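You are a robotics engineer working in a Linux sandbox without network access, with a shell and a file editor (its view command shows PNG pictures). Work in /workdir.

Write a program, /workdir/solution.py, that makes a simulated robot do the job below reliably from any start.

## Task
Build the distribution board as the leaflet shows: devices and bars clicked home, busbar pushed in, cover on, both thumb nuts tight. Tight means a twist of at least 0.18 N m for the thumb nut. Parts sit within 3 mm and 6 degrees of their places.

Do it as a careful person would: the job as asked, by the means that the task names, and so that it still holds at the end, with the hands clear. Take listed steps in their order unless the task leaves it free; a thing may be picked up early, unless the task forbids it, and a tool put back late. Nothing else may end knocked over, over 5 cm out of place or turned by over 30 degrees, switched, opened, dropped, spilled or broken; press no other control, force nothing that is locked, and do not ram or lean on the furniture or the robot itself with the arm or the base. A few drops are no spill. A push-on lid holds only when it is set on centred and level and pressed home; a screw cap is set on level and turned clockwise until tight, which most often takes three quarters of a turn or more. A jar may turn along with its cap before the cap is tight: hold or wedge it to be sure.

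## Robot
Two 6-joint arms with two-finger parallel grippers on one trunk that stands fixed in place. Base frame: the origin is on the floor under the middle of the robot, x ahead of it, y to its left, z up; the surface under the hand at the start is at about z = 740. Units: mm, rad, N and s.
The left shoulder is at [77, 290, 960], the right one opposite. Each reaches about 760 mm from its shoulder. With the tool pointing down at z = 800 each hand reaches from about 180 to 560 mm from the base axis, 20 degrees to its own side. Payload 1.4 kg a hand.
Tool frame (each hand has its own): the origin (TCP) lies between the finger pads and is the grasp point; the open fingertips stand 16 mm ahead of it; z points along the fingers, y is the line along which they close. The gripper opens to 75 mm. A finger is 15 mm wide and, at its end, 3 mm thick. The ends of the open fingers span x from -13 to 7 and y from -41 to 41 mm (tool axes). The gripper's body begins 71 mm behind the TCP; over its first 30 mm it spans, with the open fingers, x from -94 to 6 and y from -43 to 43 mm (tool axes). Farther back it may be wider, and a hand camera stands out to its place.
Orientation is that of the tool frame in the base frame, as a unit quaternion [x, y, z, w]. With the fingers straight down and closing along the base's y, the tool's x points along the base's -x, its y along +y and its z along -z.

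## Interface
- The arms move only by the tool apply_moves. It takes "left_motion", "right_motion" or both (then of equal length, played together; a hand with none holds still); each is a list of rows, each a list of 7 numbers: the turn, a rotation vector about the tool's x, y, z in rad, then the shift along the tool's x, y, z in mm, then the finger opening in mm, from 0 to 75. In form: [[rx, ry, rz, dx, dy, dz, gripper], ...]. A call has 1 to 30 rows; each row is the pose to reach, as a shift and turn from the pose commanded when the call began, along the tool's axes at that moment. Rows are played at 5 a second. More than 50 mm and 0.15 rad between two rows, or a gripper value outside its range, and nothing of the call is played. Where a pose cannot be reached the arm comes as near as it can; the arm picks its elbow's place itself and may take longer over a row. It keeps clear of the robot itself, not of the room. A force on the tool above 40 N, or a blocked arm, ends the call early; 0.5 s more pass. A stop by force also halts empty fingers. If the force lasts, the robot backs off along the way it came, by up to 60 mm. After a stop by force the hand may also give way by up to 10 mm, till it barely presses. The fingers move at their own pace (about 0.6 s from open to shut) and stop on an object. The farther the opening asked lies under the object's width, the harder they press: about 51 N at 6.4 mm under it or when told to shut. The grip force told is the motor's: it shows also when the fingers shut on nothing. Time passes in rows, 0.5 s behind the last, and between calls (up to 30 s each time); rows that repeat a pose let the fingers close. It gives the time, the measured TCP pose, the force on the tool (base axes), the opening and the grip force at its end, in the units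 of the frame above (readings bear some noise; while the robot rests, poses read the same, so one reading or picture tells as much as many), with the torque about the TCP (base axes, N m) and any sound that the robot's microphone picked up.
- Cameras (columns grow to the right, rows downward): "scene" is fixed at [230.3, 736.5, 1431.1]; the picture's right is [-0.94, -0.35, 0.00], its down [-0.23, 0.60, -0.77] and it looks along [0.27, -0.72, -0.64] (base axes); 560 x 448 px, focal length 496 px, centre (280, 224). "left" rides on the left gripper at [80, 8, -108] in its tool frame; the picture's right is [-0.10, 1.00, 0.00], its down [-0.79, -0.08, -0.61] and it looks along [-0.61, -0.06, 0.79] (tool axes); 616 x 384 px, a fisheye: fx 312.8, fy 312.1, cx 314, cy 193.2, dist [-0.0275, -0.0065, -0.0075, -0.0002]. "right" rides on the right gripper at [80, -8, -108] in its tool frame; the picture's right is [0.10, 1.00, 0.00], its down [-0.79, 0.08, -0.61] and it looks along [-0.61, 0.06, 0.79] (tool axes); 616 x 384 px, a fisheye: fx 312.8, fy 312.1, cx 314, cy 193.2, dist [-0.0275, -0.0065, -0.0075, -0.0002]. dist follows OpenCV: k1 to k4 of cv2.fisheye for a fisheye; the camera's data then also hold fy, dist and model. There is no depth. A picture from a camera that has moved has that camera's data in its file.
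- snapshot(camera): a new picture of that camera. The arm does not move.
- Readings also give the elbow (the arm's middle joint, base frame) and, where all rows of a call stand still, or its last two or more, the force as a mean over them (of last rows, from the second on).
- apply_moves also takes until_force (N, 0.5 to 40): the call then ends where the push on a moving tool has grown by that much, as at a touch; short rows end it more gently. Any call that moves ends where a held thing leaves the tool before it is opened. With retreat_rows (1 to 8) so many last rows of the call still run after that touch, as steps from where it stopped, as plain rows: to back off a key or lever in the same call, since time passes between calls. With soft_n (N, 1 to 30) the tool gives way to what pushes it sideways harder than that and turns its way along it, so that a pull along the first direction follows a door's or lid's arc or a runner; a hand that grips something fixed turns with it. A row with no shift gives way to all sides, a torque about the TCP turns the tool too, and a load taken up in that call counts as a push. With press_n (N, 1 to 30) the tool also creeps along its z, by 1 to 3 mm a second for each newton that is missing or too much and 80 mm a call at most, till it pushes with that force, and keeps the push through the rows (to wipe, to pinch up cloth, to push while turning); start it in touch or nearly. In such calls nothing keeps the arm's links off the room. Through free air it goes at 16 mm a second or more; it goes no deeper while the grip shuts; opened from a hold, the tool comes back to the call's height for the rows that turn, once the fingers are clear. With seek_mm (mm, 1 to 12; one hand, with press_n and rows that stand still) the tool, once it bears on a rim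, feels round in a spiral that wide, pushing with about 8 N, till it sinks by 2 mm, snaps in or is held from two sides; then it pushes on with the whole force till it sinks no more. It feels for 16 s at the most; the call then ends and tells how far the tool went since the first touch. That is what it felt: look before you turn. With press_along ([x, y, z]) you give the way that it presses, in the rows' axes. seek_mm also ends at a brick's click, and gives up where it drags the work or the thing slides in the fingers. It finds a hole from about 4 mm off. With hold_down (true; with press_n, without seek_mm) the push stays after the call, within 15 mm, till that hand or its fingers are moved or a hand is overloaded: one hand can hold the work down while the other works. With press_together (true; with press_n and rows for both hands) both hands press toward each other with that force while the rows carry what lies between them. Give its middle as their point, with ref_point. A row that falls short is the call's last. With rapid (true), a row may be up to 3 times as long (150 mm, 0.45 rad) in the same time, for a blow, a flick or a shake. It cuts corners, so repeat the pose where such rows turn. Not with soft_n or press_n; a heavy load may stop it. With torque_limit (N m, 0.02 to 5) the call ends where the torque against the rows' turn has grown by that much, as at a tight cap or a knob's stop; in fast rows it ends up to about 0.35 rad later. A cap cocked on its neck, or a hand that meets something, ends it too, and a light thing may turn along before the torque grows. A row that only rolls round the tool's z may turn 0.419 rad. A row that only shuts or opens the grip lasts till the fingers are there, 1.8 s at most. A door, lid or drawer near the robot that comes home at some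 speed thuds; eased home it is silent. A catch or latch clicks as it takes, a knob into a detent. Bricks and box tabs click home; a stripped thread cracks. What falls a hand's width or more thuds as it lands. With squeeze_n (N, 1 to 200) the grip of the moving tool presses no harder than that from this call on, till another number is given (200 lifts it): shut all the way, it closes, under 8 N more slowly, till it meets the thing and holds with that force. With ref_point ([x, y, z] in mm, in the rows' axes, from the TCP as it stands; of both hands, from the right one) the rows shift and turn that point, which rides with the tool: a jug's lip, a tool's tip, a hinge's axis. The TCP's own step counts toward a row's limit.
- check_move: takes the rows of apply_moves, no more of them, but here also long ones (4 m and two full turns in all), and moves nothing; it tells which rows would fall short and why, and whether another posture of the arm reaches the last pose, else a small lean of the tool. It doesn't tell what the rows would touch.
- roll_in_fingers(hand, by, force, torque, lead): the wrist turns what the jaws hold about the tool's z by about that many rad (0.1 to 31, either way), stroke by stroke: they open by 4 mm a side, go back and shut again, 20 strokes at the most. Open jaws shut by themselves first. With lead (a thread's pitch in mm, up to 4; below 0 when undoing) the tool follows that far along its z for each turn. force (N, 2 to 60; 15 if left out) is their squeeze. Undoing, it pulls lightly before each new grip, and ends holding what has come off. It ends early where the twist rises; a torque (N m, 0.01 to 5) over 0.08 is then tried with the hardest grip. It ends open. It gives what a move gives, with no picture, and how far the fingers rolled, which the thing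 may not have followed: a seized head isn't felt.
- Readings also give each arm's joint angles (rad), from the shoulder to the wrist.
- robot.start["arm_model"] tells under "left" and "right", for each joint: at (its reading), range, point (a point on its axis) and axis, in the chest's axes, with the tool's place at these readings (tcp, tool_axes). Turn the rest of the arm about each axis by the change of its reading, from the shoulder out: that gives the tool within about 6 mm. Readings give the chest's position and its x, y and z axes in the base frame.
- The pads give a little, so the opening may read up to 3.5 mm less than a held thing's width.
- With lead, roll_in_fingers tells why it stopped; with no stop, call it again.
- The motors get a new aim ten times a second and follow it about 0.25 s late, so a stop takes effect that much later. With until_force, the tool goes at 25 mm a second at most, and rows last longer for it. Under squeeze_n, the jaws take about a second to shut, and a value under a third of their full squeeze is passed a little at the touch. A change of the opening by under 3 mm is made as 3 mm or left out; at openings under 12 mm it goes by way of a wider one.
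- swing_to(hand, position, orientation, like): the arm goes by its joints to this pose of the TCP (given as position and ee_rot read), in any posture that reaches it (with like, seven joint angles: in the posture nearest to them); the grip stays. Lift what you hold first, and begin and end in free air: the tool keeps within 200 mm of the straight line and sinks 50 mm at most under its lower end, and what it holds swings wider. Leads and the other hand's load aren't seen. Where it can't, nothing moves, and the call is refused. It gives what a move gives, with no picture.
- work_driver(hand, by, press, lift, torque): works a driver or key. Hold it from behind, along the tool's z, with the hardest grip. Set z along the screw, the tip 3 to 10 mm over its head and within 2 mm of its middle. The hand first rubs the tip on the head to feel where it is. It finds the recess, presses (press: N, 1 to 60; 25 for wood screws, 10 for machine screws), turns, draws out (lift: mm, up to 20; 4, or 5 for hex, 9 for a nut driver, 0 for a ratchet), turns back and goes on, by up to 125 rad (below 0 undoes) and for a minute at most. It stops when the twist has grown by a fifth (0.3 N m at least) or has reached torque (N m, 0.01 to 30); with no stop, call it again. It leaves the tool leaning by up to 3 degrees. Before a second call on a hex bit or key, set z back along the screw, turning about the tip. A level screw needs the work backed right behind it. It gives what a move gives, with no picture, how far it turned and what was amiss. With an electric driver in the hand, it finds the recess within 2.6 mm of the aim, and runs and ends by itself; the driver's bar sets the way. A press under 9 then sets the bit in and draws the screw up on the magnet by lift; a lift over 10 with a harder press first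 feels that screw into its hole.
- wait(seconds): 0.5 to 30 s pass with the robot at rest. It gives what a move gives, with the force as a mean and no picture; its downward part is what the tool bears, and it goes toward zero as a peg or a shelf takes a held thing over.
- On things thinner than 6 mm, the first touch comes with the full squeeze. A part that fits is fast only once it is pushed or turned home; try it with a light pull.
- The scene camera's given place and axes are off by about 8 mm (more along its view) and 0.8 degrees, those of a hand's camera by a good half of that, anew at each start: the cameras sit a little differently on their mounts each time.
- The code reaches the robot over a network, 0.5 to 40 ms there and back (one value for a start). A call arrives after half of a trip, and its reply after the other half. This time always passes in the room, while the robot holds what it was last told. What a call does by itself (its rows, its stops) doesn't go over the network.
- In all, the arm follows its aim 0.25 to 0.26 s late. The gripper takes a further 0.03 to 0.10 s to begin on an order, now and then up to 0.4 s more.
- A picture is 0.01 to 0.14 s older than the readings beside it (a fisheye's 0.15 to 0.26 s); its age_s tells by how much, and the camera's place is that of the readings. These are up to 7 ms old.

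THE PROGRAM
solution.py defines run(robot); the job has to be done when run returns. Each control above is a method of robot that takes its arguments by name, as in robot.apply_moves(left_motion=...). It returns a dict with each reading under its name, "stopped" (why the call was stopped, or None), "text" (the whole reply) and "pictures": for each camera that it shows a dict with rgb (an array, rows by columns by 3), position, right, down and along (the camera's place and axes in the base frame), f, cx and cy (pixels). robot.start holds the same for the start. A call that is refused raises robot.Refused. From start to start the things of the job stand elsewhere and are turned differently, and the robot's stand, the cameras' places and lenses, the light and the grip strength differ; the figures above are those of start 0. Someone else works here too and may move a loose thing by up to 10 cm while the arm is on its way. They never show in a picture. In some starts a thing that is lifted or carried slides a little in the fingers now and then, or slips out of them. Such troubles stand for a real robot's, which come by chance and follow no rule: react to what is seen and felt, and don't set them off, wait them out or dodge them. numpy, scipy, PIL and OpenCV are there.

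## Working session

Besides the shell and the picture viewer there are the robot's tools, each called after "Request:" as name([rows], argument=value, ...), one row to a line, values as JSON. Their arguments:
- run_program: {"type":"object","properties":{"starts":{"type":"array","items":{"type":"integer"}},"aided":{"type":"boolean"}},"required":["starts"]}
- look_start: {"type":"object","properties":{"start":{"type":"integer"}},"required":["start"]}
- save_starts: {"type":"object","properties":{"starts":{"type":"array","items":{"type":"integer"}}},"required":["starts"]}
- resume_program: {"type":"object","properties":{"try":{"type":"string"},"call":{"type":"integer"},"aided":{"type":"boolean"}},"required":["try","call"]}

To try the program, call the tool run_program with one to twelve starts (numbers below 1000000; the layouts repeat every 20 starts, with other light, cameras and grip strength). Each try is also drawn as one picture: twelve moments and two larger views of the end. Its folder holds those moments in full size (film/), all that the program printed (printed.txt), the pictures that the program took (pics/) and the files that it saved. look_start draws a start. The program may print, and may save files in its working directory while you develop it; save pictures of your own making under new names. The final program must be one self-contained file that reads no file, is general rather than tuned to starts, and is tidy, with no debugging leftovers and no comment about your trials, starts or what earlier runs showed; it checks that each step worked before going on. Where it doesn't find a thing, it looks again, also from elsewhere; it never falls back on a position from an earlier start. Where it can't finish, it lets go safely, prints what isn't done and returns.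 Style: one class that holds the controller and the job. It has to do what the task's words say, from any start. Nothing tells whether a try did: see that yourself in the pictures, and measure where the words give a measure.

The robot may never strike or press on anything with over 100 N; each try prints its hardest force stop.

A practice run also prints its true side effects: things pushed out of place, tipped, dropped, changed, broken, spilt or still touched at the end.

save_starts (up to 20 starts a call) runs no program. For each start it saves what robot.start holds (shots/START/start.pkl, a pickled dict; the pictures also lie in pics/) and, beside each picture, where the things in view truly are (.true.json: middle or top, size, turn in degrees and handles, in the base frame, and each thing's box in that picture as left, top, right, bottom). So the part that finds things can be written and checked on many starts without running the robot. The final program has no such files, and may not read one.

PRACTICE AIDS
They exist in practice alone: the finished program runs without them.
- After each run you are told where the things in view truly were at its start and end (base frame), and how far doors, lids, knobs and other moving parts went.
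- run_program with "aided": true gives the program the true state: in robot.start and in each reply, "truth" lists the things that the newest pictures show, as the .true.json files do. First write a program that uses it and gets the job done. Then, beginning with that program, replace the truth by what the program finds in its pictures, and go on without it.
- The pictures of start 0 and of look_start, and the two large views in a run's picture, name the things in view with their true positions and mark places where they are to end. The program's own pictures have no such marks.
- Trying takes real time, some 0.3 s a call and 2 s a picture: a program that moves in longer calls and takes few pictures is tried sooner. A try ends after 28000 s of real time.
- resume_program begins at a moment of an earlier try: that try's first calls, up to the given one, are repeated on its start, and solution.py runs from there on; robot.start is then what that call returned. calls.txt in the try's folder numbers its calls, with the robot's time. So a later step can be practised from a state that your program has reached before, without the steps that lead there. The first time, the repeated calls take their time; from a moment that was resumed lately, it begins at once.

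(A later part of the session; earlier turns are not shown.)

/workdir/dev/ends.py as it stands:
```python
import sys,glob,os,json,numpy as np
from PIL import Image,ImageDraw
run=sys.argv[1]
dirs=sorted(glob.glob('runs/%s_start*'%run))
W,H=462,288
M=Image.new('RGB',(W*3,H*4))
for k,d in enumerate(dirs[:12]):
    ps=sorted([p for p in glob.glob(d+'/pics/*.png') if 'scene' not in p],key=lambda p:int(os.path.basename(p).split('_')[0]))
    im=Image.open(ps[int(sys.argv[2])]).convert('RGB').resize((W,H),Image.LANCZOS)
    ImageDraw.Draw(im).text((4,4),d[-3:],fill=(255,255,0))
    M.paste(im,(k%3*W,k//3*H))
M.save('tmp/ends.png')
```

View /workdir/runs/057_start412/film.png

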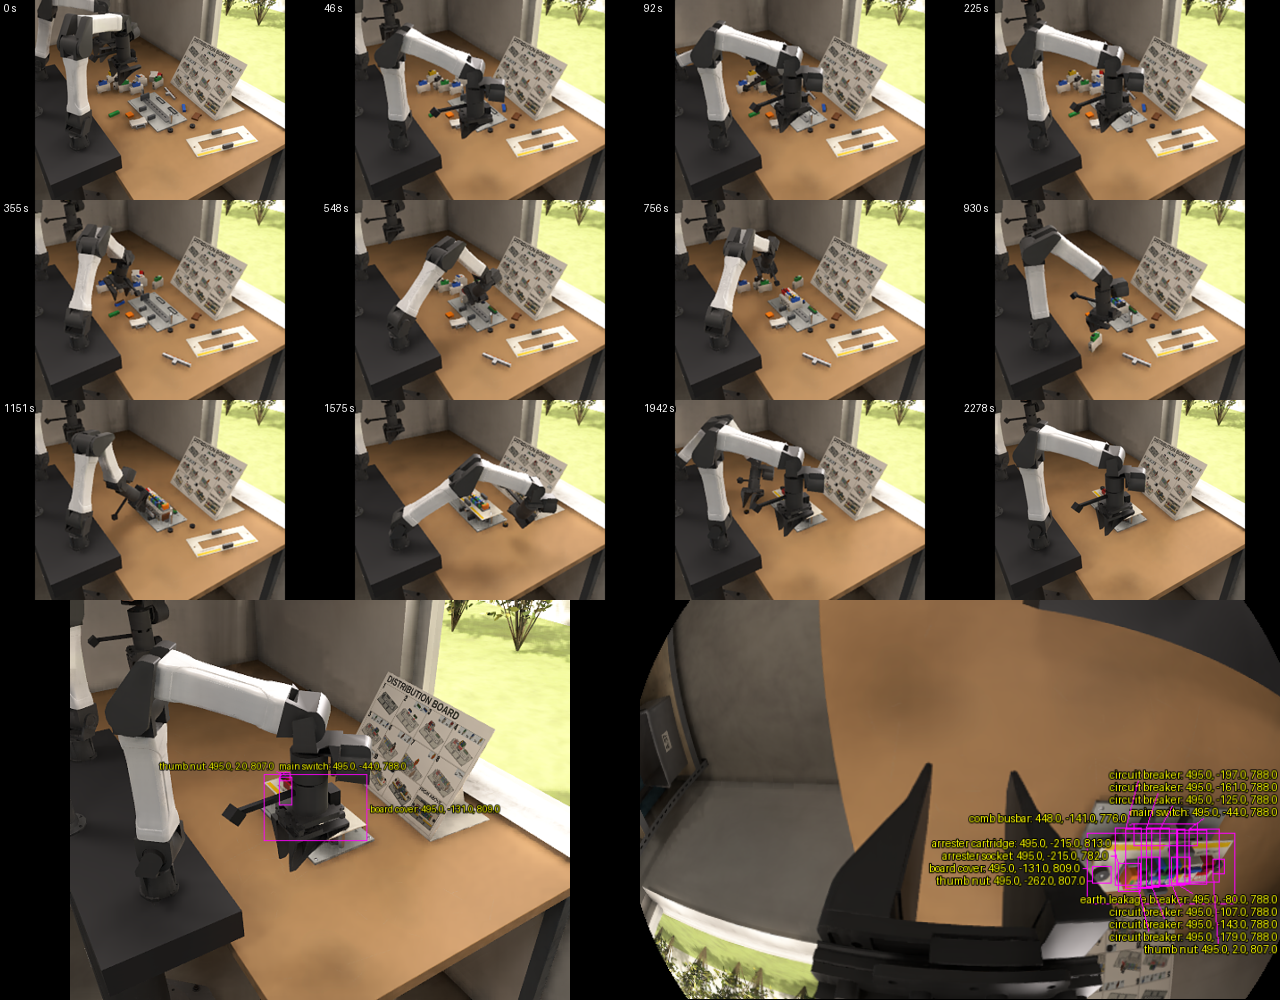

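Request:
run_program(starts=[440,441,442,443,444,445,446,447,448,449,452,453])

```text
start 440: the program ran to its end; ended at 1965 s after 1539 calls; force stops 0; side effects: none; picture: runs/058_start440/film.png
truly, at the start (base frame, mm): comb busbar middle [634.0, -9.0, 747.0], turned -99.0 degrees; board cover middle [593.0, -426.0, 751.0], turned 4.0 degrees; main switch middle [457.0, 382.0, 758.0], turned 11.0 degrees; earth leakage breaker middle [328.0, -39.0, 758.0], turned 179.0 degrees; circuit breaker middle [635.0, 300.0, 777.0], turned -114.0 degrees; circuit breaker middle [533.0, 124.0, 777.0], turned -89.0 degrees; circuit breaker middle [350.0, 192.0, 777.0], turned -97.0 degrees; circuit breaker middle [389.0, 286.0, 777.0], turned -90.0 degrees; circuit breaker middle [349.0, 122.0, 777.0], turned -84.0 degrees; circuit breaker middle [495.0, 176.0, 777.0], turned -61.0 degrees; arrester socket middle [341.0, -409.0, 749.0], turned 178.0 degrees; end stop middle [242.0, -192.0, 745.0], turned -166.0 degrees; arrester cartridge middle [332.0, -146.0, 747.0], turned -19.0 degrees; neutral bar middle [546.0, -283.0, 747.0], turned -140.0 degrees; earth bar middle [624.0, 142.0, 747.0], turned 73.0 degrees; thumb nut middle [386.0, -252.0, 746.0], turned -71.0 degrees
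truly, at the end (base frame, mm): comb busbar middle [448.0, -94.0, 776.0], turned -90.0 degrees; board cover middle [495.0, -81.0, 809.0], turned -90.0 degrees; main switch middle [495.0, 6.0, 788.0], turned -90.0 degrees; earth leakage breaker middle [495.0, -30.0, 788.0], turned -90.0 degrees; circuit breaker middle [495.0, -57.0, 788.0], turned -90.0 degrees; circuit breaker middle [495.0, -75.0, 788.0], turned -90.0 degrees; circuit breaker middle [495.0, -93.0, 788.0], turned -90.0 degrees; circuit breaker middle [495.0, -111.0, 788.0], turned -90.0 degrees; circuit breaker middle [495.0, -129.0, 788.0], turned -90.0 degrees; circuit breaker middle [495.0, -147.0, 788.0], turned -90.0 degrees; arrester socket middle [495.0, -165.0, 782.0], turned -90.0 degrees; end stop middle [495.0, -179.0, 768.0], turned -90.0 degrees; arrester cartridge middle [495.0, -165.0, 813.0], turned -90.0 degrees; thumb nut middle [495.0, 52.0, 807.0], turned -46.0 degrees; thumb nut middle [495.0, -212.0, 807.0], turned 147.0 degrees

start 441: the program ran to its end; ended at 1512 s after 1184 calls; force stops 0; side effects: none; picture: runs/058_start441/film.png
truly, at the start (base frame, mm): comb busbar middle [292.0, -39.0, 747.0], turned 146.0 degrees; board cover middle [523.0, -412.0, 751.0], turned -160.0 degrees; main switch middle [685.0, 322.0, 758.0], turned -112.0 degrees; earth leakage breaker middle [591.0, 214.0, 777.0], turned -97.0 degrees; circuit breaker middle [552.0, 361.0, 777.0], turned -67.0 degrees; circuit breaker middle [639.0, 74.0, 777.0], turned -110.0 degrees; circuit breaker middle [477.0, 216.0, 777.0], turned -115.0 degrees; circuit breaker middle [340.0, 339.0, 777.0], turned -77.0 degrees; circuit breaker middle [448.0, 305.0, 777.0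], turned -68.0 degrees; circuit breaker middle [552.0, 282.0, 777.0], turned -91.0 degrees; arrester socket middle [331.0, 94.0, 749.0], turned 105.0 degrees; end stop middle [590.0, -231.0, 745.0], turned -13.0 degrees; arrester cartridge middle [259.0, -182.0, 747.0], turned 148.0 degrees; neutral bar middle [613.0, -71.0, 747.0], turned -101.0 degrees; earth bar middle [399.0, 212.0, 747.0], turned -84.0 degrees; thumb nut middle [331.0, -239.0, 746.0], turned -105.0 degrees
truly, at the end (base frame, mm): comb busbar middle [448.0, -44.0, 776.0], turned -90.0 degrees; board cover middle [495.0, -29.0, 809.0], turned -91.0 degrees; main switch middle [495.0, 56.0, 788.0], turned -90.0 degrees; earth leakage breaker middle [495.0, 20.0, 788.0], turned -90.0 degrees; circuit breaker middle [495.0, -7.0, 788.0], turned -91.0 degrees; circuit breaker middle [495.0, -61.0, 788.0], turned -90.0 degrees; circuit breaker middle [495.0, -97.0, 788.0], turned -90.0 degrees; circuit breaker middle [495.0, -25.0, 788.0], turned -91.0 degrees; circuit breaker middle [495.0, -79.0, 788.0], turned -90.0 degrees; circuit breaker middle [495.0, -43.0, 788.0], turned -91.0 degrees; arrester socket middle [495.0, -115.0, 782.0], turned -91.0 degrees; end stop middle [495.0, -129.0, 768.0], turned -91.0 degrees; arrester cartridge middle [495.0, -115.0, 813.0], turned -91.0 degrees; thumb nut middle [495.0, 102.0, 807.0], turned 91.0 degrees; thumb nut middle [495.0, -162.0, 807.0], turned 147.0 degrees; folded orange t-shirt middle [-33.0, 689.0, 769.0], turned 1.0 degrees

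start 442: the program ran to its end; ended at 1697 s after 1286 calls; force stops 0; side effects: none; picture: runs/058_start442/film.png
truly, at the start (base frame, mm): comb busbar middle [640.0, -85.0, 747.0], turned -75.0 degrees; board cover middle [512.0, -382.0, 751.0], turned -176.0 degrees; main switch middle [432.0, 163.0, 758.0], turned 87.0 degrees; earth leakage breaker middle [655.0, 172.0, 758.0], turned -87.0 degrees; circuit breaker middle [453.0, 374.0, 777.0], turned -75.0 degrees; circuit breaker middle [561.0, 171.0, 777.0], turned -100.0 degrees; circuit breaker middle [476.0, 236.0, 777.0], turned -91.0 degrees; circuit breaker middle [408.0, 320.0, 777.0], turned -89.0 degrees; circuit breaker middle [448.0, 277.0, 777.0], turned -82.0 degrees; circuit breaker middle [542.0, 290.0, 777.0], turned -120.0 degrees; arrester socket middle [303.0, -27.0, 749.0], turned 45.0 degrees; end stop middle [390.0, -43.0, 745.0], turned 179.0 degrees; arrester cartridge middle [523.0, -268.0, 747.0], turned 42.0 degrees; neutral bar middle [705.0, -264.0, 747.0], turned -26.0 degrees; earth bar middle [226.0, 147.0, 747.0], turned -132.0 degrees; thumb nut middle [625.0, -195.0, 746.0], turned 43.0 degrees
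truly, at the end (base frame, mm): comb busbar middle [448.0, -43.0, 776.0], turned -90.0 degrees; board cover middle [495.0, -31.0, 809.0], turned -90.0 degrees; main switch middle [495.0, 56.0, 788.0], turned -90.0 degrees; earth leakage breaker middle [495.0, 20.0, 788.0], turned -90.0 degrees; circuit breaker middle [495.0, -7.0, 788.0], turned -90.0 degrees; circuit breaker middle [495.0, -25.0, 788.0], turned -90.0 degrees; circuit breaker middle [495.0, -97.0, 788.0], turned -90.0 degrees; circuit breaker middle [495.0, -61.0, 788.0], turned -90.0 degrees; circuit breaker middle [495.0, -79.0, 788.0], turned -90.0 degrees; circuit breaker middle [495.0, -43.0, 788.0], turned -90.0 degrees; arrester socket middle [495.0, -115.0, 782.0], turned -90.0 degrees; arrester cartridge middle [495.0, -115.0, 813.0], turned -90.0 degrees; thumb nut middle [495.0, -162.0, 807.0], turned 14.0 degrees; thumb nut middle [495.0, 102.0, 807.0], turned 119.0 degrees

start 443: the program ran to its end; ended at 1744 s after 1356 calls; force stops 0; side effects: none; picture: runs/058_start443/film.png
truly, at the start (base frame, mm): comb busbar middle [643.0, -132.0, 747.0], turned -90.0 degrees; board cover middle [622.0, -460.0, 751.0], turned 173.0 degrees; main switch middle [341.0, 158.0, 758.0], turned -116.0 degrees; earth leakage breaker middle [460.0, 121.0, 758.0], turned 157.0 degrees; circuit breaker middle [553.0, 290.0, 777.0], turned -70.0 degrees; circuit breaker middle [638.0, 31.0, 777.0], turned -95.0 degrees; circuit breaker middle [487.0, 188.0, 777.0], turned -85.0 degrees; circuit breaker middle [420.0, 325.0, 777.0], turned -81.0 degrees; circuit breaker middle [408.0, 251.0, 777.0], turned -117.0 degrees; circuit breaker middle [596.0, 200.0,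 777.0], turned -94.0 degrees; arrester socket middle [310.0, -96.0, 749.0], turned 161.0 degrees; end stop middle [598.0, -286.0, 745.0], turned -133.0 degrees; arrester cartridge middle [339.0, -305.0, 747.0], turned 86.0 degrees; neutral bar middle [488.0, -293.0, 747.0], turned -174.0 degrees; earth bar middle [643.0, 133.0, 747.0], turned 147.0 degrees; thumb nut middle [359.0, -226.0, 746.0], turned -79.0 degrees
truly, at the end (base frame, mm): comb busbar middle [448.0, -91.0, 776.0], turned -90.0 degrees; board cover middle [495.0, -81.0, 809.0], turned -90.0 degrees; main switch middle [495.0, 6.0, 788.0], turned -90.0 degrees; earth leakage breaker middle [495.0, -30.0, 788.0], turned -90.0 degrees; circuit breaker middle [495.0, -57.0, 788.0], turned -90.0 degrees; circuit breaker middle [495.0, -111.0, 788.0], turned -90.0 degrees; circuit breaker middle [495.0, -93.0, 788.0], turned -90.0 degrees; circuit breaker middle [495.0, -75.0, 788.0], turned -90.0 degrees; circuit breaker middle [495.0, -129.0, 788.0], turned -90.0 degrees; circuit breaker middle [495.0, -147.0, 788.0], turned -90.0 degrees; arrester socket middle [495.0, -165.0, 782.0], turned -90.0 degrees; arrester cartridge middle [495.0, -165.0, 813.0], turned -90.0 degrees; thumb nut middle [495.0, -212.0, 807.0], turned 100.0 degrees; thumb nut middle [495.0, 52.0, 807.0], turned -131.0 degrees

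start 444: the program ran to its end; ended at 1694 s after 1257 calls; force stops 0; side effects: none; picture: runs/058_start444/film.png
truly, at the start (base frame, mm): comb busbar middle [616.0, -75.0, 747.0], turned 90.0 degrees; board cover middle [474.0, -458.0, 751.0], turned 18.0 degrees; main switch middle [298.0, 58.0, 758.0], turned -174.0 degrees; earth leakage breaker middle [639.0, 382.0, 758.0], turned 172.0 degrees; circuit breaker middle [598.0, 172.0, 777.0], turned -89.0 degrees; circuit breaker middle [601.0, 120.0, 777.0], turned -71.0 degrees; circuit breaker middle [476.0, 187.0, 777.0], turned -100.0 degrees; circuit breaker middle [351.0, 262.0, 777.0], turned -82.0 degrees; circuit breaker middle [330.0, 217.0, 777.0], turned -89.0 degrees; circuit breaker middle [497.0, 124.0, 777.0], turned -124.0 degrees; arrester socket middle [261.0, -148.0, 749.0], turned -134.0 degrees; end stop middle [343.0, -139.0, 745.0], turned 11.0 degrees; arrester cartridge middle [520.0, -292.0, 747.0], turned 100.0 degrees; neutral bar middle [645.0, -289.0, 747.0], turned 164.0 degrees; earth bar middle [616.0, 225.0, 747.0], turned 171.0 degrees; thumb nut middle [560.0, -243.0, 746.0], turned 14.0 degrees
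truly, at the end (base frame, mm): comb busbar middle [448.0, -93.0, 776.0], turned -90.0 degrees; board cover middle [495.0, -81.0, 809.0], turned -90.0 degrees; main switch middle [495.0, 6.0, 788.0], turned -90.0 degrees; earth leakage breaker middle [495.0, -30.0, 788.0], turned -90.0 degrees; circuit breaker middle [495.0, -57.0, 788.0], turned -90.0 degrees; circuit breaker middle [495.0, -111.0, 788.0], turned -90.0 degrees; circuit breaker middle [495.0, -147.0, 788.0], turned -90.0 degrees; circuit breaker middle [495.0, -75.0, 788.0], turned -90.0 degrees; circuit breaker middle [495.0, -129.0, 788.0], turned -90.0 degrees; circuit breaker middle [495.0, -93.0, 788.0], turned -90.0 degrees; arrester socket middle [495.0, -165.0, 782.0], turned -90.0 degrees; end stop middle [495.0, -179.0, 768.0], turned -91.0 degrees; arrester cartridge middle [495.0, -165.0, 813.0], turned -91.0 degrees; thumb nut middle [495.0, 52.0, 807.0], turned -143.0 degrees; thumb nut middle [495.0, -212.0, 807.0], turned 21.0 degrees

start 445: the program ran to its end; ended at 1655 s after 1241 calls; force stops 0; side effects: none; picture: runs/058_start445/film.png
truly, at the start (base frame, mm): comb busbar middle [330.0, -195.0, 747.0], turned -178.0 degrees; board cover middle [550.0, -487.0, 751.0], turned -169.0 degrees; main switch middle [263.0, 238.0, 758.0], turned -148.0 degrees; earth leakage breaker middle [334.0, 378.0, 758.0], turned 95.0 degrees; circuit breaker middle [541.0, 323.0, 777.0], turned -67.0 degrees; circuit breaker middle [496.0, 123.0, 777.0], turned -105.0 degrees; circuit breaker middle [376.0, 164.0, 777.0], turned -58.0 degrees; circuit breaker middle [518.0, 191.0, 777.0], turned -84.0 degrees; circuit breaker middle [437.0, 237.0,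 777.0], turned -105.0 degrees; circuit breaker middle [621.0, 207.0, 777.0], turned -88.0 degrees; arrester socket middle [716.0, -308.0, 749.0], turned 174.0 degrees; end stop middle [313.0, -378.0, 745.0], turned -116.0 degrees; arrester cartridge middle [321.0, -85.0, 747.0], turned 64.0 degrees; neutral bar middle [633.0, 107.0, 747.0], turned 93.0 degrees; earth bar middle [627.0, 283.0, 747.0], turned 86.0 degrees; thumb nut middle [633.0, -180.0, 746.0], turned -66.0 degrees
truly, at the end (base frame, mm): comb busbar middle [448.0, -94.0, 776.0], turned -90.0 degrees; board cover middle [495.0, -79.0, 809.0], turned -90.0 degrees; main switch middle [495.0, 6.0, 788.0], turned -91.0 degrees; earth leakage breaker middle [495.0, -30.0, 788.0], turned -90.0 degrees; circuit breaker middle [495.0, -57.0, 788.0], turned -90.0 degrees; circuit breaker middle [495.0, -111.0, 788.0], turned -90.0 degrees; circuit breaker middle [495.0, -93.0, 788.0], turned -90.0 degrees; circuit breaker middle [495.0, -75.0, 788.0], turned -90.0 degrees; circuit breaker middle [495.0, -129.0, 788.0], turned -90.0 degrees; circuit breaker middle [495.0, -147.0, 788.0], turned -90.0 degrees; arrester socket middle [495.0, -165.0, 782.0], turned -90.0 degrees; arrester cartridge middle [495.0, -165.0, 813.0], turned -90.0 degrees; thumb nut middle [495.0, -212.0, 807.0], turned -140.0 degrees; thumb nut middle [495.0, 52.0, 807.0], turned -28.0 degrees; folded orange t-shirt middle [-33.0, 639.0, 769.0], turned 1.0 degrees

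start 446: the program ran to its end; ended at 1918 s after 1563 calls; force stops 0; side effects: none; picture: runs/058_start446/film.png
truly, at the start (base frame, mm): comb busbar middle [625.0, -79.0, 747.0], turned 86.0 degrees; board cover middle [632.0, -418.0, 751.0], turned -12.0 degrees; main switch middle [506.0, 443.0, 758.0], turned 59.0 degrees; earth leakage breaker middle [666.0, 278.0, 758.0], turned -36.0 degrees; circuit breaker middle [454.0, 365.0, 777.0], turned -92.0 degrees; circuit breaker middle [556.0, 161.0, 777.0], turned -114.0 degrees; circuit breaker middle [353.0, 220.0, 777.0], turned -68.0 degrees; circuit breaker middle [531.0, 325.0, 777.0], turned -83.0 degrees; circuit breaker middle [369.0, 269.0, 777.0], turned -94.0 degrees; circuit breaker middle [479.0, 266.0, 777.0], turned -102.0 degrees; arrester socket middle [319.0, 30.0, 749.0], turned 96.0 degrees; end stop middle [325.0, -217.0, 745.0], turned -167.0 degrees; arrester cartridge middle [353.0, -115.0, 747.0], turned -177.0 degrees; neutral bar middle [608.0, -245.0, 747.0], turned -1.0 degrees; earth bar middle [470.0, 190.0, 747.0], turned 48.0 degrees; thumb nut middle [686.0, -286.0, 746.0], turned -170.0 degrees
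truly, at the end (base frame, mm): comb busbar middle [448.0, -42.0, 776.0], turned -90.0 degrees; board cover middle [496.0, -31.0, 809.0], turned -90.0 degrees; main switch middle [495.0, 56.0, 788.0], turned -90.0 degrees; earth leakage breaker middle [495.0, 20.0, 788.0], turned -90.0 degrees; circuit breaker middle [495.0, -7.0, 788.0], turned -90.0 degrees; circuit breaker middle [495.0, -61.0, 788.0], turned -89.0 degrees; circuit breaker middle [495.0, -97.0, 788.0], turned -90.0 degrees; circuit breaker middle [495.0, -25.0, 788.0], turned -90.0 degrees; circuit breaker middle [495.0, -79.0, 788.0], turned -89.0 degrees; circuit breaker middle [495.0, -43.0, 788.0], turned -89.0 degrees; arrester socket middle [495.0, -115.0, 782.0], turned -90.0 degrees; end stop middle [495.0, -129.0, 768.0], turned -90.0 degrees; arrester cartridge middle [495.0, -115.0, 813.0], turned -90.0 degrees; thumb nut middle [495.0, -162.0, 807.0], turned 118.0 degrees; thumb nut middle [495.0, 102.0, 807.0], turned 147.0 degrees

start 447: the program ran to its end; ended at 1979 s after 1565 calls; force stops 0; side effects: none; picture: runs/058_start447/film.png
truly, at the start (base frame, mm): comb busbar middle [635.0, 103.0, 747.0], turned 99.0 degrees; board cover middle [632.0, -332.0, 751.0], turned 34.0 degrees; main switch middle [334.0, 1.0, 758.0], turned 176.0 degrees; earth leakage breaker middle [444.0, 489.0, 758.0], turned -161.0 degrees; circuit breaker middle [580.0, 406.0, 777.0], turned -108.0 degrees; circuit breaker middle [466.0, 236.0, 777.0], turned -87.0 degrees; circuit breaker middle [570.0, 256.0, 777.0], turned -65.0 degrees; circuit breaker middle [352.0, 306.0, 777.0], turned -68.0 degrees; circuit breaker middle [335.0, 242.0, 777.0], turned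 -94.0 degrees; circuit breaker middle [442.0, 324.0, 777.0], turned -127.0 degrees; arrester socket middle [336.0, -170.0, 749.0], turned 120.0 degrees; end stop middle [329.0, -89.0, 745.0], turned 21.0 degrees; arrester cartridge middle [338.0, -281.0, 747.0], turned 64.0 degrees; neutral bar middle [649.0, -145.0, 747.0], turned -29.0 degrees; earth bar middle [328.0, 111.0, 747.0], turned 14.0 degrees; thumb nut middle [498.0, -158.0, 746.0], turned -129.0 degrees
truly, at the end (base frame, mm): comb busbar middle [448.0, 7.0, 776.0], turned -90.0 degrees; board cover middle [495.0, 19.0, 809.0], turned -90.0 degrees; main switch middle [495.0, 106.0, 788.0], turned -90.0 degrees; earth leakage breaker middle [495.0, 70.0, 788.0], turned -90.0 degrees; circuit breaker middle [495.0, 43.0, 788.0], turned -90.0 degrees; circuit breaker middle [495.0, 25.0, 788.0], turned -90.0 degrees; circuit breaker middle [495.0, -47.0, 788.0], turned -90.0 degrees; circuit breaker middle [495.0, -11.0, 788.0], turned -90.0 degrees; circuit breaker middle [495.0, -29.0, 788.0], turned -90.0 degrees; circuit breaker middle [495.0, 7.0, 788.0], turned -90.0 degrees; arrester socket middle [495.0, -65.0, 782.0], turned -90.0 degrees; end stop middle [495.0, -79.0, 768.0], turned -90.0 degrees; arrester cartridge middle [495.0, -65.0, 814.0], turned -90.0 degrees; thumb nut middle [495.0, 152.0, 807.0], turned 2.0 degrees; thumb nut middle [495.0, -112.0, 807.0], turned -126.0 degrees

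start 448: the program ran to its end; ended at 1052 s after 647 calls; force stops 0; side effects: none; picture: runs/058_start448/film.png
truly, at the start (base frame, mm): comb busbar middle [626.0, -170.0, 747.0], turned -97.0 degrees; board cover middle [585.0, -380.0, 751.0], turned -4.0 degrees; main switch middle [432.0, 438.0, 758.0], turned 68.0 degrees; earth leakage breaker middle [250.0, 282.0, 758.0], turned -107.0 degrees; circuit breaker middle [572.0, 353.0, 777.0], turned -116.0 degrees; circuit breaker middle [538.0, 153.0, 777.0], turned -87.0 degrees; circuit breaker middle [431.0, 169.0, 777.0], turned -92.0 degrees; circuit breaker middle [468.0, 351.0, 777.0], turned -81.0 degrees; circuit breaker middle [452.0, 262.0, 777.0], turned -90.0 degrees; circuit breaker middle [529.0, 215.0, 777.0], turned -90.0 degrees; arrester socket middle [242.0, -88.0, 749.0], turned -113.0 degrees; end stop middle [330.0, 74.0, 745.0], turned -8.0 degrees; arrester cartridge middle [308.0, 1.0, 747.0], turned 136.0 degrees; neutral bar middle [470.0, -215.0, 747.0], turned 18.0 degrees; earth bar middle [621.0, -2.0, 747.0], turned -89.0 degrees; thumb nut middle [386.0, -254.0, 746.0], turned 36.0 degrees
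truly, at the end (base frame, mm): comb busbar middle [626.0, -170.0, 747.0], turned -97.0 degrees; board cover middle [585.0, -380.0, 751.0], turned -4.0 degrees; main switch middle [573.0, 266.0, 758.0], turned 26.0 degrees; earth leakage breaker middle [250.0, 282.0, 758.0], turned -107.0 degrees; circuit breaker middle [572.0, 353.0, 777.0], turned -116.0 degrees; circuit breaker middle [538.0, 153.0, 777.0], turned -87.0 degrees; circuit breaker middle [431.0, 169.0, 777.0], turned -92.0 degrees; circuit breaker middle [472.0, 319.0, 749.0], turned 151.0 degrees; circuit breaker middle [448.0, 258.0, 777.0], turned -98.0 degrees; circuit breaker middle [529.0, 211.0, 777.0], turned -99.0 degrees; arrester socket middle [242.0, -88.0, 749.0], turned -113.0 degrees; end stop middle [330.0, 74.0, 745.0], turned -8.0 degrees; arrester cartridge middle [308.0, 1.0, 747.0], turned 136.0 degrees; neutral bar middle [559.0, 25.0, 759.0], turned 90.0 degrees; earth bar middle [559.0, -85.0, 759.0], turned 90.0 degrees; thumb nut middle [386.0, -254.0, 746.0], turned 36.0 degrees
Not done: main switch
Not done: earth leakage breaker
Not done: yellow breaker
Not done: blue breaker
Not done: green breaker
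Not done: blue breaker
Not done: black breaker
Not done: green breaker
Not done: arrester socket
Not done: end stop
Not done: arrester cartridge
Not done: busbar
Not done: cover
Not done: thumb nut
Not done: thumb nut

start 449: the program ran to its end; ended at 1552 s after 1174 calls; force stops 0; side effects: none; picture: runs/058_start449/film.png
truly, at the start (base frame, mm): comb busbar middle [625.0, -40.0, 747.0], turned 96.0 degrees; board cover middle [506.0, -412.0, 751.0], turned 8.0 degrees; main switch middle [361.0, 163.0, 777.0], turned -81.0 degrees; earth leakage breaker middle [575.0, 216.0, 777.0], turned -85.0 degrees; circuit breaker middle [568.0, 328.0, 777.0], turned -82.0 degrees; circuit breaker middle [569.0, 165.0, 777.0], turned -84.0 degrees; circuit breaker middle [407.0, 215.0, 777.0], turned -84.0 degrees; circuit breaker middle [451.0, 376.0, 777.0], turned -63.0 degrees; circuit breaker middle [385.0, 314.0, 777.0], turned -81.0 degrees; circuit breaker middle [532.0, 281.0, 777.0], turned -95.0 degrees; arrester socket middle [324.0, 37.0, 749.0], turned 24.0 degrees; end stop middle [554.0, -232.0, 745.0], turned -98.0 degrees; arrester cartridge middle [737.0, -284.0, 747.0], turned 35.0 degrees; neutral bar middle [511.0, -294.0, 747.0], turned -172.0 degrees; earth bar middle [653.0, 310.0, 747.0], turned 13.0 degrees; thumb nut middle [315.0, -131.0, 746.0], turned -113.0 degrees
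truly, at the end (base frame, mm): comb busbar middle [448.0, -44.0, 776.0], turned -90.0 degrees; board cover middle [495.0, -31.0, 809.0], turned -90.0 degrees; main switch middle [495.0, 56.0, 788.0], turned -90.0 degrees; earth leakage breaker middle [495.0, 20.0, 788.0], turned -90.0 degrees; circuit breaker middle [495.0, -7.0, 788.0], turned -90.0 degrees; circuit breaker middle [495.0, -25.0, 788.0], turned -91.0 degrees; circuit breaker middle [495.0, -97.0, 788.0], turned -90.0 degrees; circuit breaker middle [495.0, -61.0, 788.0], turned -90.0 degrees; circuit breaker middle [495.0, -79.0, 788.0], turned -90.0 degrees; circuit breaker middle [495.0, -43.0, 788.0], turned -91.0 degrees; arrester socket middle [495.0, -115.0, 782.0], turned -90.0 degrees; end stop middle [495.0, -129.0, 768.0], turned -90.0 degrees; arrester cartridge middle [495.0, -115.0, 813.0], turned -90.0 degrees; thumb nut middle [495.0, 102.0, 807.0], turned -28.0 degrees; thumb nut middle [495.0, -162.0, 807.0], turned -83.0 degrees

start 452: the program ran to its end; ended at 1765 s after 1328 calls; force stops 0; side effects: none; picture: runs/058_start452/film.png
truly, at the start (base frame, mm): comb busbar middle [638.0, -38.0, 747.0], turned -99.0 degrees; board cover middle [619.0, -477.0, 751.0], turned -13.0 degrees; main switch middle [670.0, 149.0, 758.0], turned -36.0 degrees; earth leakage breaker middle [548.0, 127.0, 777.0], turned -85.0 degrees; circuit breaker middle [441.0, 268.0, 777.0], turned -82.0 degrees; circuit breaker middle [495.0, 73.0, 777.0], turned -96.0 degrees; circuit breaker middle [451.0, 127.0, 777.0], turned -97.0 degrees; circuit breaker middle [347.0, 188.0, 777.0], turned -92.0 degrees; circuit breaker middle [439.0, 186.0, 777.0],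 turned -60.0 degrees; circuit breaker middle [630.0, 63.0, 777.0], turned -76.0 degrees; arrester socket middle [366.0, -186.0, 749.0], turned 108.0 degrees; end stop middle [634.0, -284.0, 745.0], turned 118.0 degrees; arrester cartridge middle [363.0, -98.0, 747.0], turned 3.0 degrees; neutral bar middle [626.0, -196.0, 747.0], turned 59.0 degrees; earth bar middle [302.0, -46.0, 747.0], turned -173.0 degrees; thumb nut middle [568.0, -334.0, 746.0], turned 52.0 degrees
truly, at the end (base frame, mm): comb busbar middle [448.0, -141.0, 776.0], turned -90.0 degrees; board cover middle [496.0, -131.0, 809.0], turned -90.0 degrees; main switch middle [495.0, -44.0, 788.0], turned -90.0 degrees; earth leakage breaker middle [495.0, -80.0, 788.0], turned -90.0 degrees; circuit breaker middle [495.0, -107.0, 788.0], turned -90.0 degrees; circuit breaker middle [495.0, -125.0, 788.0], turned -90.0 degrees; circuit breaker middle [495.0, -143.0, 788.0], turned -90.0 degrees; circuit breaker middle [495.0, -161.0, 788.0], turned -90.0 degrees; circuit breaker middle [495.0, -179.0, 788.0], turned -90.0 degrees; circuit breaker middle [495.0, -197.0, 788.0], turned -90.0 degrees; arrester socket middle [495.0, -215.0, 782.0], turned -90.0 degrees; end stop middle [495.0, -229.0, 768.0], turned -90.0 degrees; arrester cartridge middle [495.0, -215.0, 813.0], turned -91.0 degrees; earth bar middle [559.0, -185.0, 759.0], turned -90.0 degrees; thumb nut middle [495.0, -262.0, 807.0], turned 5.0 degrees; thumb nut middle [495.0, 2.0, 807.0], turned 6.0 degrees

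start 453: the program ran to its end; ended at 1564 s after 1188 calls; force stops 0; side effects: none; picture: runs/058_start453/film.png
truly, at the start (base frame, mm): comb busbar middle [616.0, 151.0, 747.0], turned 108.0 degrees; board cover middle [638.0, -362.0, 751.0], turned 159.0 degrees; main switch middle [298.0, -68.0, 758.0], turned -31.0 degrees; earth leakage breaker middle [481.0, 505.0, 758.0], turned 81.0 degrees; circuit breaker middle [612.0, 381.0, 777.0], turned -90.0 degrees; circuit breaker middle [522.0, 244.0, 777.0], turned -87.0 degrees; circuit breaker middle [318.0, 151.0, 777.0], turned -114.0 degrees; circuit breaker middle [499.0, 412.0, 777.0], turned -105.0 degrees; circuit breaker middle [408.0, 259.0, 777.0], turned -55.0 degrees; circuit breaker middle [440.0, 331.0, 777.0], turned -111.0 degrees; arrester socket middle [338.0, 48.0, 749.0], turned -34.0 degrees; end stop middle [611.0, -184.0, 745.0], turned -112.0 degrees; arrester cartridge middle [293.0, -243.0, 747.0], turned -177.0 degrees; neutral bar middle [490.0, -223.0, 747.0], turned -3.0 degrees; earth bar middle [601.0, 308.0, 747.0], turned 180.0 degrees; thumb nut middle [267.0, -157.0, 746.0], turned -124.0 degrees
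truly, at the end (base frame, mm): comb busbar middle [448.0, 7.0, 776.0], turned -90.0 degrees; board cover middle [496.0, 19.0, 809.0], turned -90.0 degrees; main switch middle [495.0, 106.0, 788.0], turned -90.0 degrees; earth leakage breaker middle [495.0, 70.0, 788.0], turned -90.0 degrees; circuit breaker middle [495.0, 43.0, 788.0], turned -90.0 degrees; circuit breaker middle [495.0, 25.0, 788.0], turned -90.0 degrees; circuit breaker middle [495.0, 7.0, 788.0], turned -90.0 degrees; circuit breaker middle [495.0, -11.0, 788.0], turned -90.0 degrees; circuit breaker middle [495.0, -29.0, 788.0], turned -90.0 degrees; circuit breaker middle [495.0, -47.0, 788.0], turned -90.0 degrees; arrester socket middle [495.0, -65.0, 782.0], turned -90.0 degrees; end stop middle [495.0, -79.0, 768.0], turned -90.0 degrees; arrester cartridge middle [495.0, -65.0, 813.0], turned -90.0 degrees; thumb nut middle [495.0, 152.0, 807.0], turned -121.0 degrees; thumb nut middle [495.0, -112.0, 807.0], turned -176.0 degrees; folded orange t-shirt middle [-33.0, 739.0, 769.0], turned 1.0 degrees
```

```bash
cd /workdir; cmp solution.py tmp/final_2220.py && echo same; timeout 60 python dev/ends.py 058 -1; cat dev/mont2.py; ls runs/058_start448/pics | grep png | sort -n | tr '\n' ' '; for s in 440 441 442 443 444 445 446 447 449 452 453; do wc -c < runs/058_start$s/printed.txt; done | tr '\n' ' '
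```

```text
same
import sys,glob,os,json,numpy as np
from PIL import Image,ImageDraw
d=sys.argv[1]; a,b=int(sys.argv[2]),int(sys.argv[3]); cols=int(sys.argv[4]) if len(sys.argv)>4 else 4
ps=sorted([p for p in glob.glob(d+'/pics/*.png') if a<=int(os.path.basename(p).split('_')[0])<=b],key=lambda p:int(os.path.basename(p).split('_')[0]))
W=1400//cols;H=W*384//616
M=Image.new('RGB',(W*cols,H*((len(ps)+cols-1)//cols)))
for k,p in enumerate(ps):
    j=json.load(open(p[:-3]+'json'))
    im=Image.open(p).convert('RGB').resize((W,H),Image.LANCZOS)
    ImageDraw.Draw(im).text((4,4),os.path.basename(p)[:-4]+' '+str(np.round(j['position']).astype(int)),fill=(255,255,0))
    M.paste(im,(k%cols*W,k//cols*H))
M.save('tmp/m.png')
000_left.png 000_right.png 000_scene.png 007_right.png 012_right.png 015_right.png 019_right.png 022_right.png 028_right.png 032_right.png 035_right.png 039_right.png 042_right.png 046_right.png 049_right.png 053_right.png 056_right.png 060_right.png 063_right.png 066_right.png 072_left.png 077_left.png 080_left.png 084_left.png 087_left.png 092_left.png 097_left.png 100_left.png 104_left.png 107_left.png 111_left.png 114_left.png 118_left.png 121_left.png 125_left.png 128_left.png 131_left.png 136_right.png 139_right.png 144_left.png 149_right.png 153_right.png 167_right.png 177_left.png 181_left.png 192_left.png 203_left.png 214_left.png 234_left.png 239_left.png 254_right.png 258_right.png 271_right.png 279_right.png 283_right.png 296_right.png 305_right.png 316_right.png 332_right.png 337_left.png 350_left.png 353_left.png 356_left.png 360_left.png 363_left.png 366_left.png 370_left.png 373_left.png 376_left.png 380_left.png 383_left.png 387_left.png 390_left.png 393_left.png 396_left.png 399_left.png 403_left.png 406_left.png 409_left.png 412_left.png 415_left.png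 419_left.png 422_left.png 425_left.png 428_left.png 431_left.png 434_left.png 437_left.png 440_left.png 443_left.png 447_left.png 450_left.png 453_left.png 456_left.png 462_right.png 466_right.png 469_right.png 472_right.png 475_right.png 478_right.png 481_right.png 484_right.png 487_right.png 491_right.png 494_right.png 497_right.png 500_right.png 505_left.png 508_left.png 511_left.png 514_left.png 517_left.png 520_left.png 523_left.png 526_left.png 529_left.png 532_left.png 535_left.png 540_left.png 544_left.png 548_left.png 552_left.png 555_left.png 558_left.png 561_left.png 566_right.png 569_right.png 572_right.png 576_right.png 579_right.png 582_right.png 586_right.png 589_right.png 593_right.png 596_right.png 599_right.png 602_right.png 605_right.png 610_left.png 613_left.png 616_left.png 620_left.png 623_left.png 626_left.png 631_left.png 635_left.png 638_left.png 641_left.png 644_left.png 647_left.png 650_left.png 655_right.png 658_right.png 661_right.png 664_right.png 667_right.png 670_right.png 674_right.png 677_right.png 680_right.png 683_right.png 686_right.png 691_right.png 695_right.png 0 0 0 0 0 0 0 0 0 0 0 
```

View /workdir/runs/058_start448/film.png

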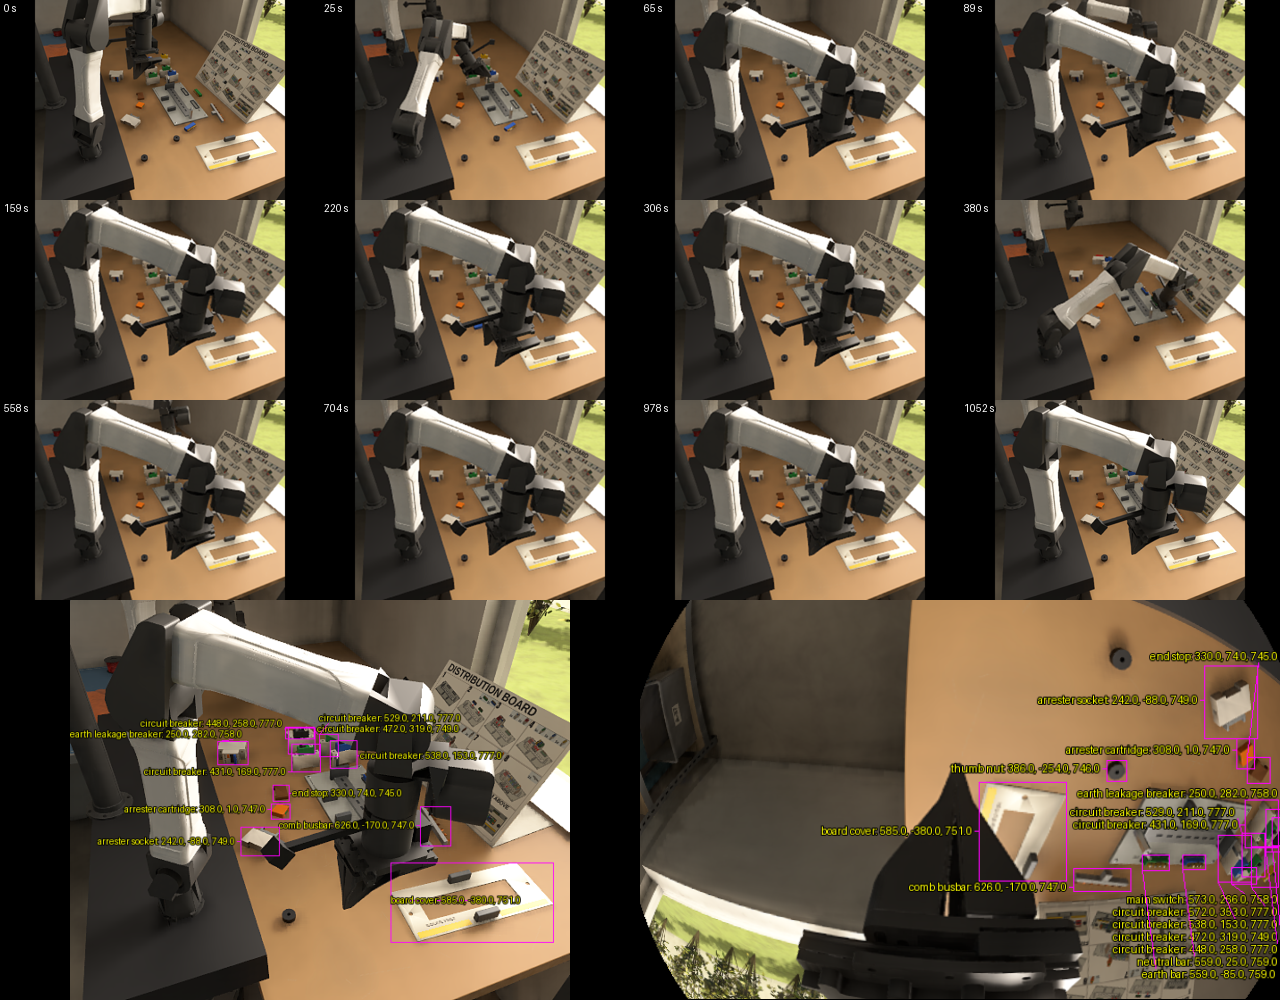

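```bash
cd /workdir && python dev/mont2.py runs/058_start448 332 376 3; sed -n '318,335p' runs/058_start448/calls.txt | tr '\n' ';'
```

```text
318 416.4 s snapshot;319 418.1 s apply_moves;320 418.9 s apply_moves;321 418.9 s snapshot;322 421.2 s apply_moves;323 421.9 s apply_moves;324 421.9 s snapshot;325 423.9 s apply_moves;326 424.6 s apply_moves;327 424.6 s snapshot;328 426.8 s apply_moves;329 427.5 s apply_moves;330 427.5 s snapshot;331 451.2 s apply_moves;332 451.9 s apply_moves;333 451.9 s snapshot;334 453.5 s apply_moves;335 454.2 s apply_moves;
```

View /workdir/tmp/m.png

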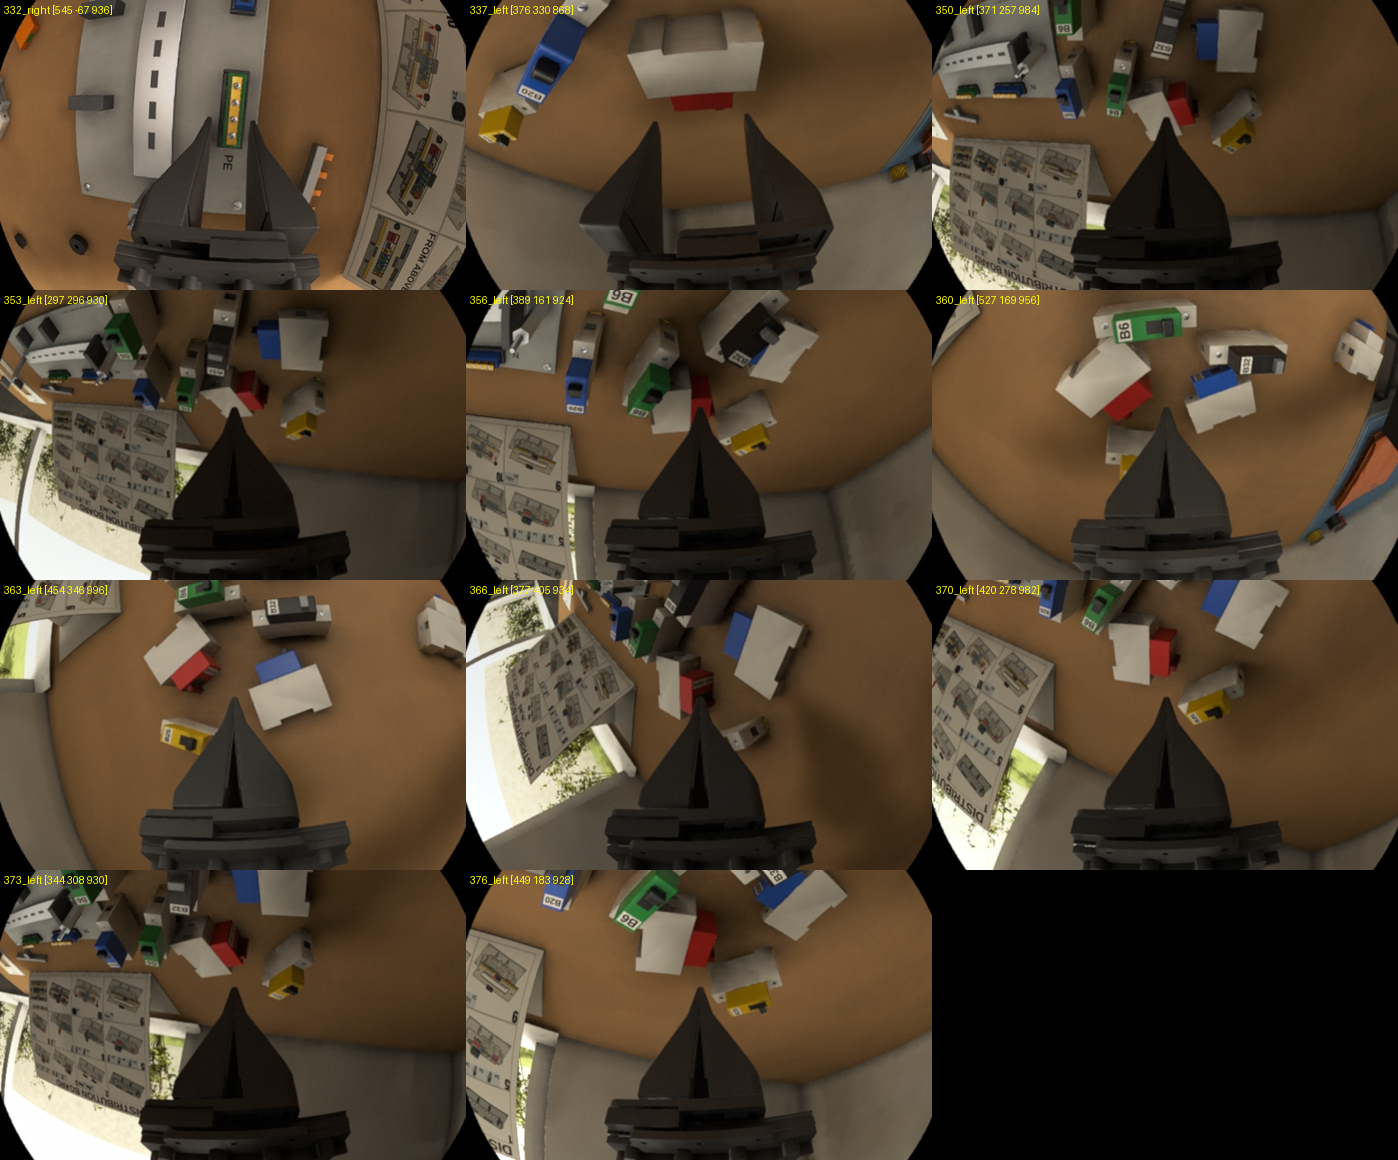

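View /workdir/tmp/ends.png

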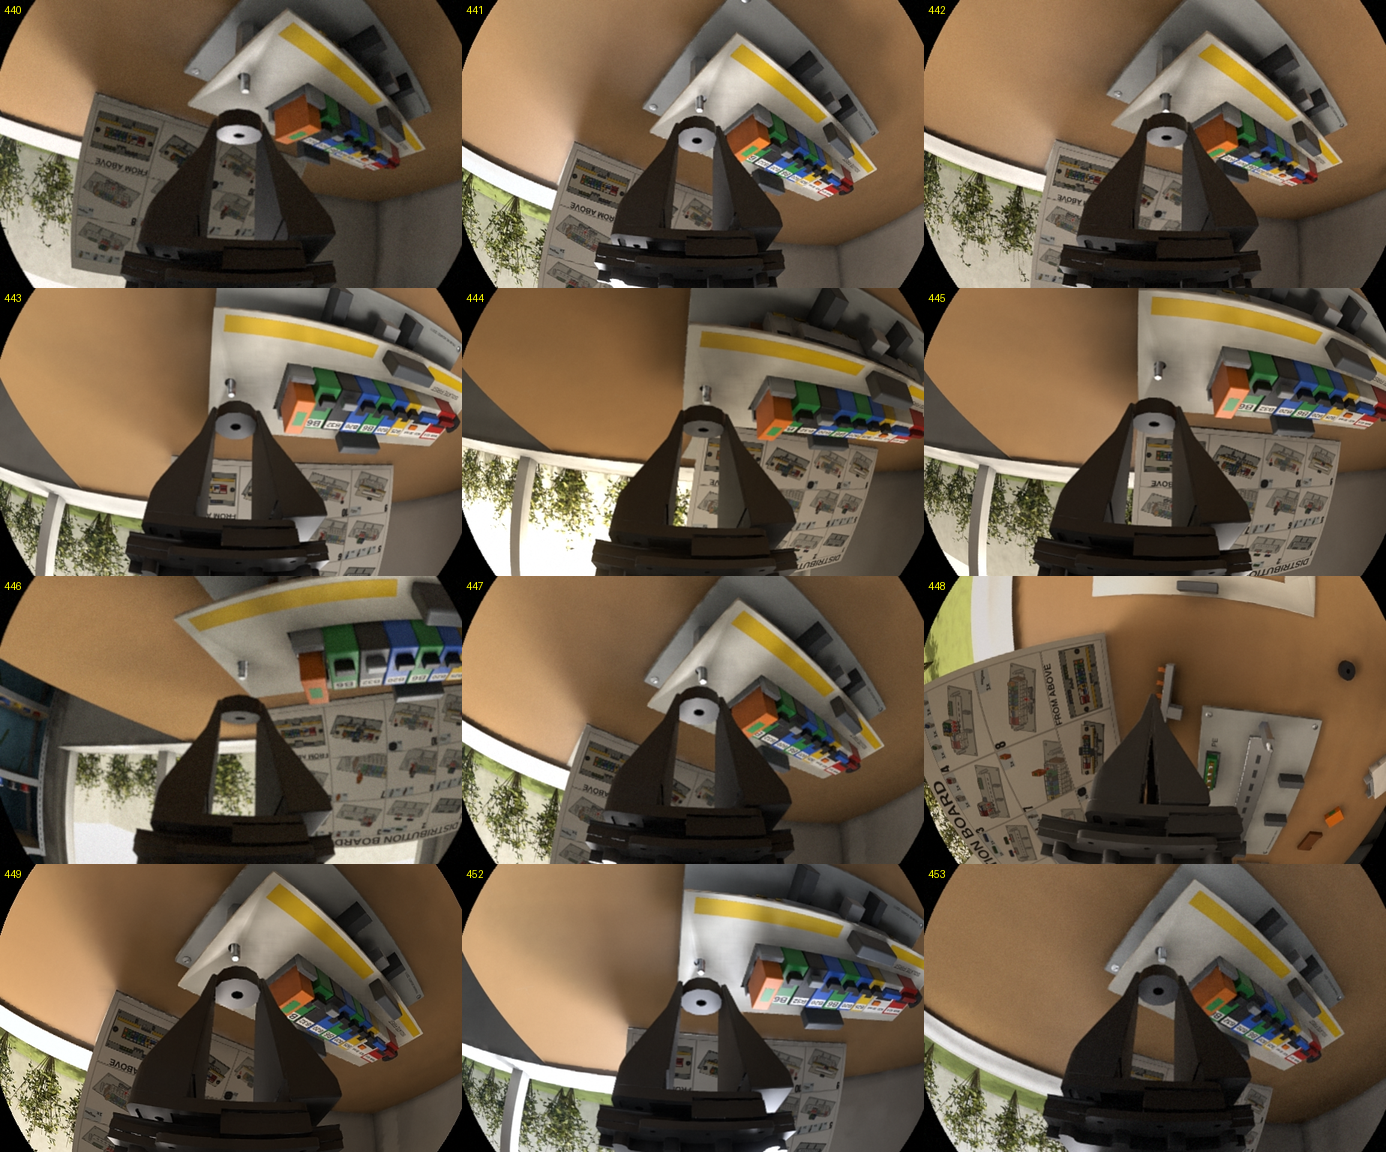

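```bash
cd /workdir && python -m py_compile solution.py && grep -nE "# dev|open\(|pickle|truth|/workdir" solution.py; grep -n "^class \|^def run\|^import\|^from" solution.py; cmp solution.py runs/058_start440/solution.py && echo "is the file that was run"
```

```text
1:import functools
2:import itertools
3:from types import SimpleNamespace as Record
5:import cv2
6:import numpy as np
7:from scipy import ndimage
8:from scipy.spatial.transform import Rotation
1330:class BoardBuilder:
2464:def run(robot):
is the file that was run
```

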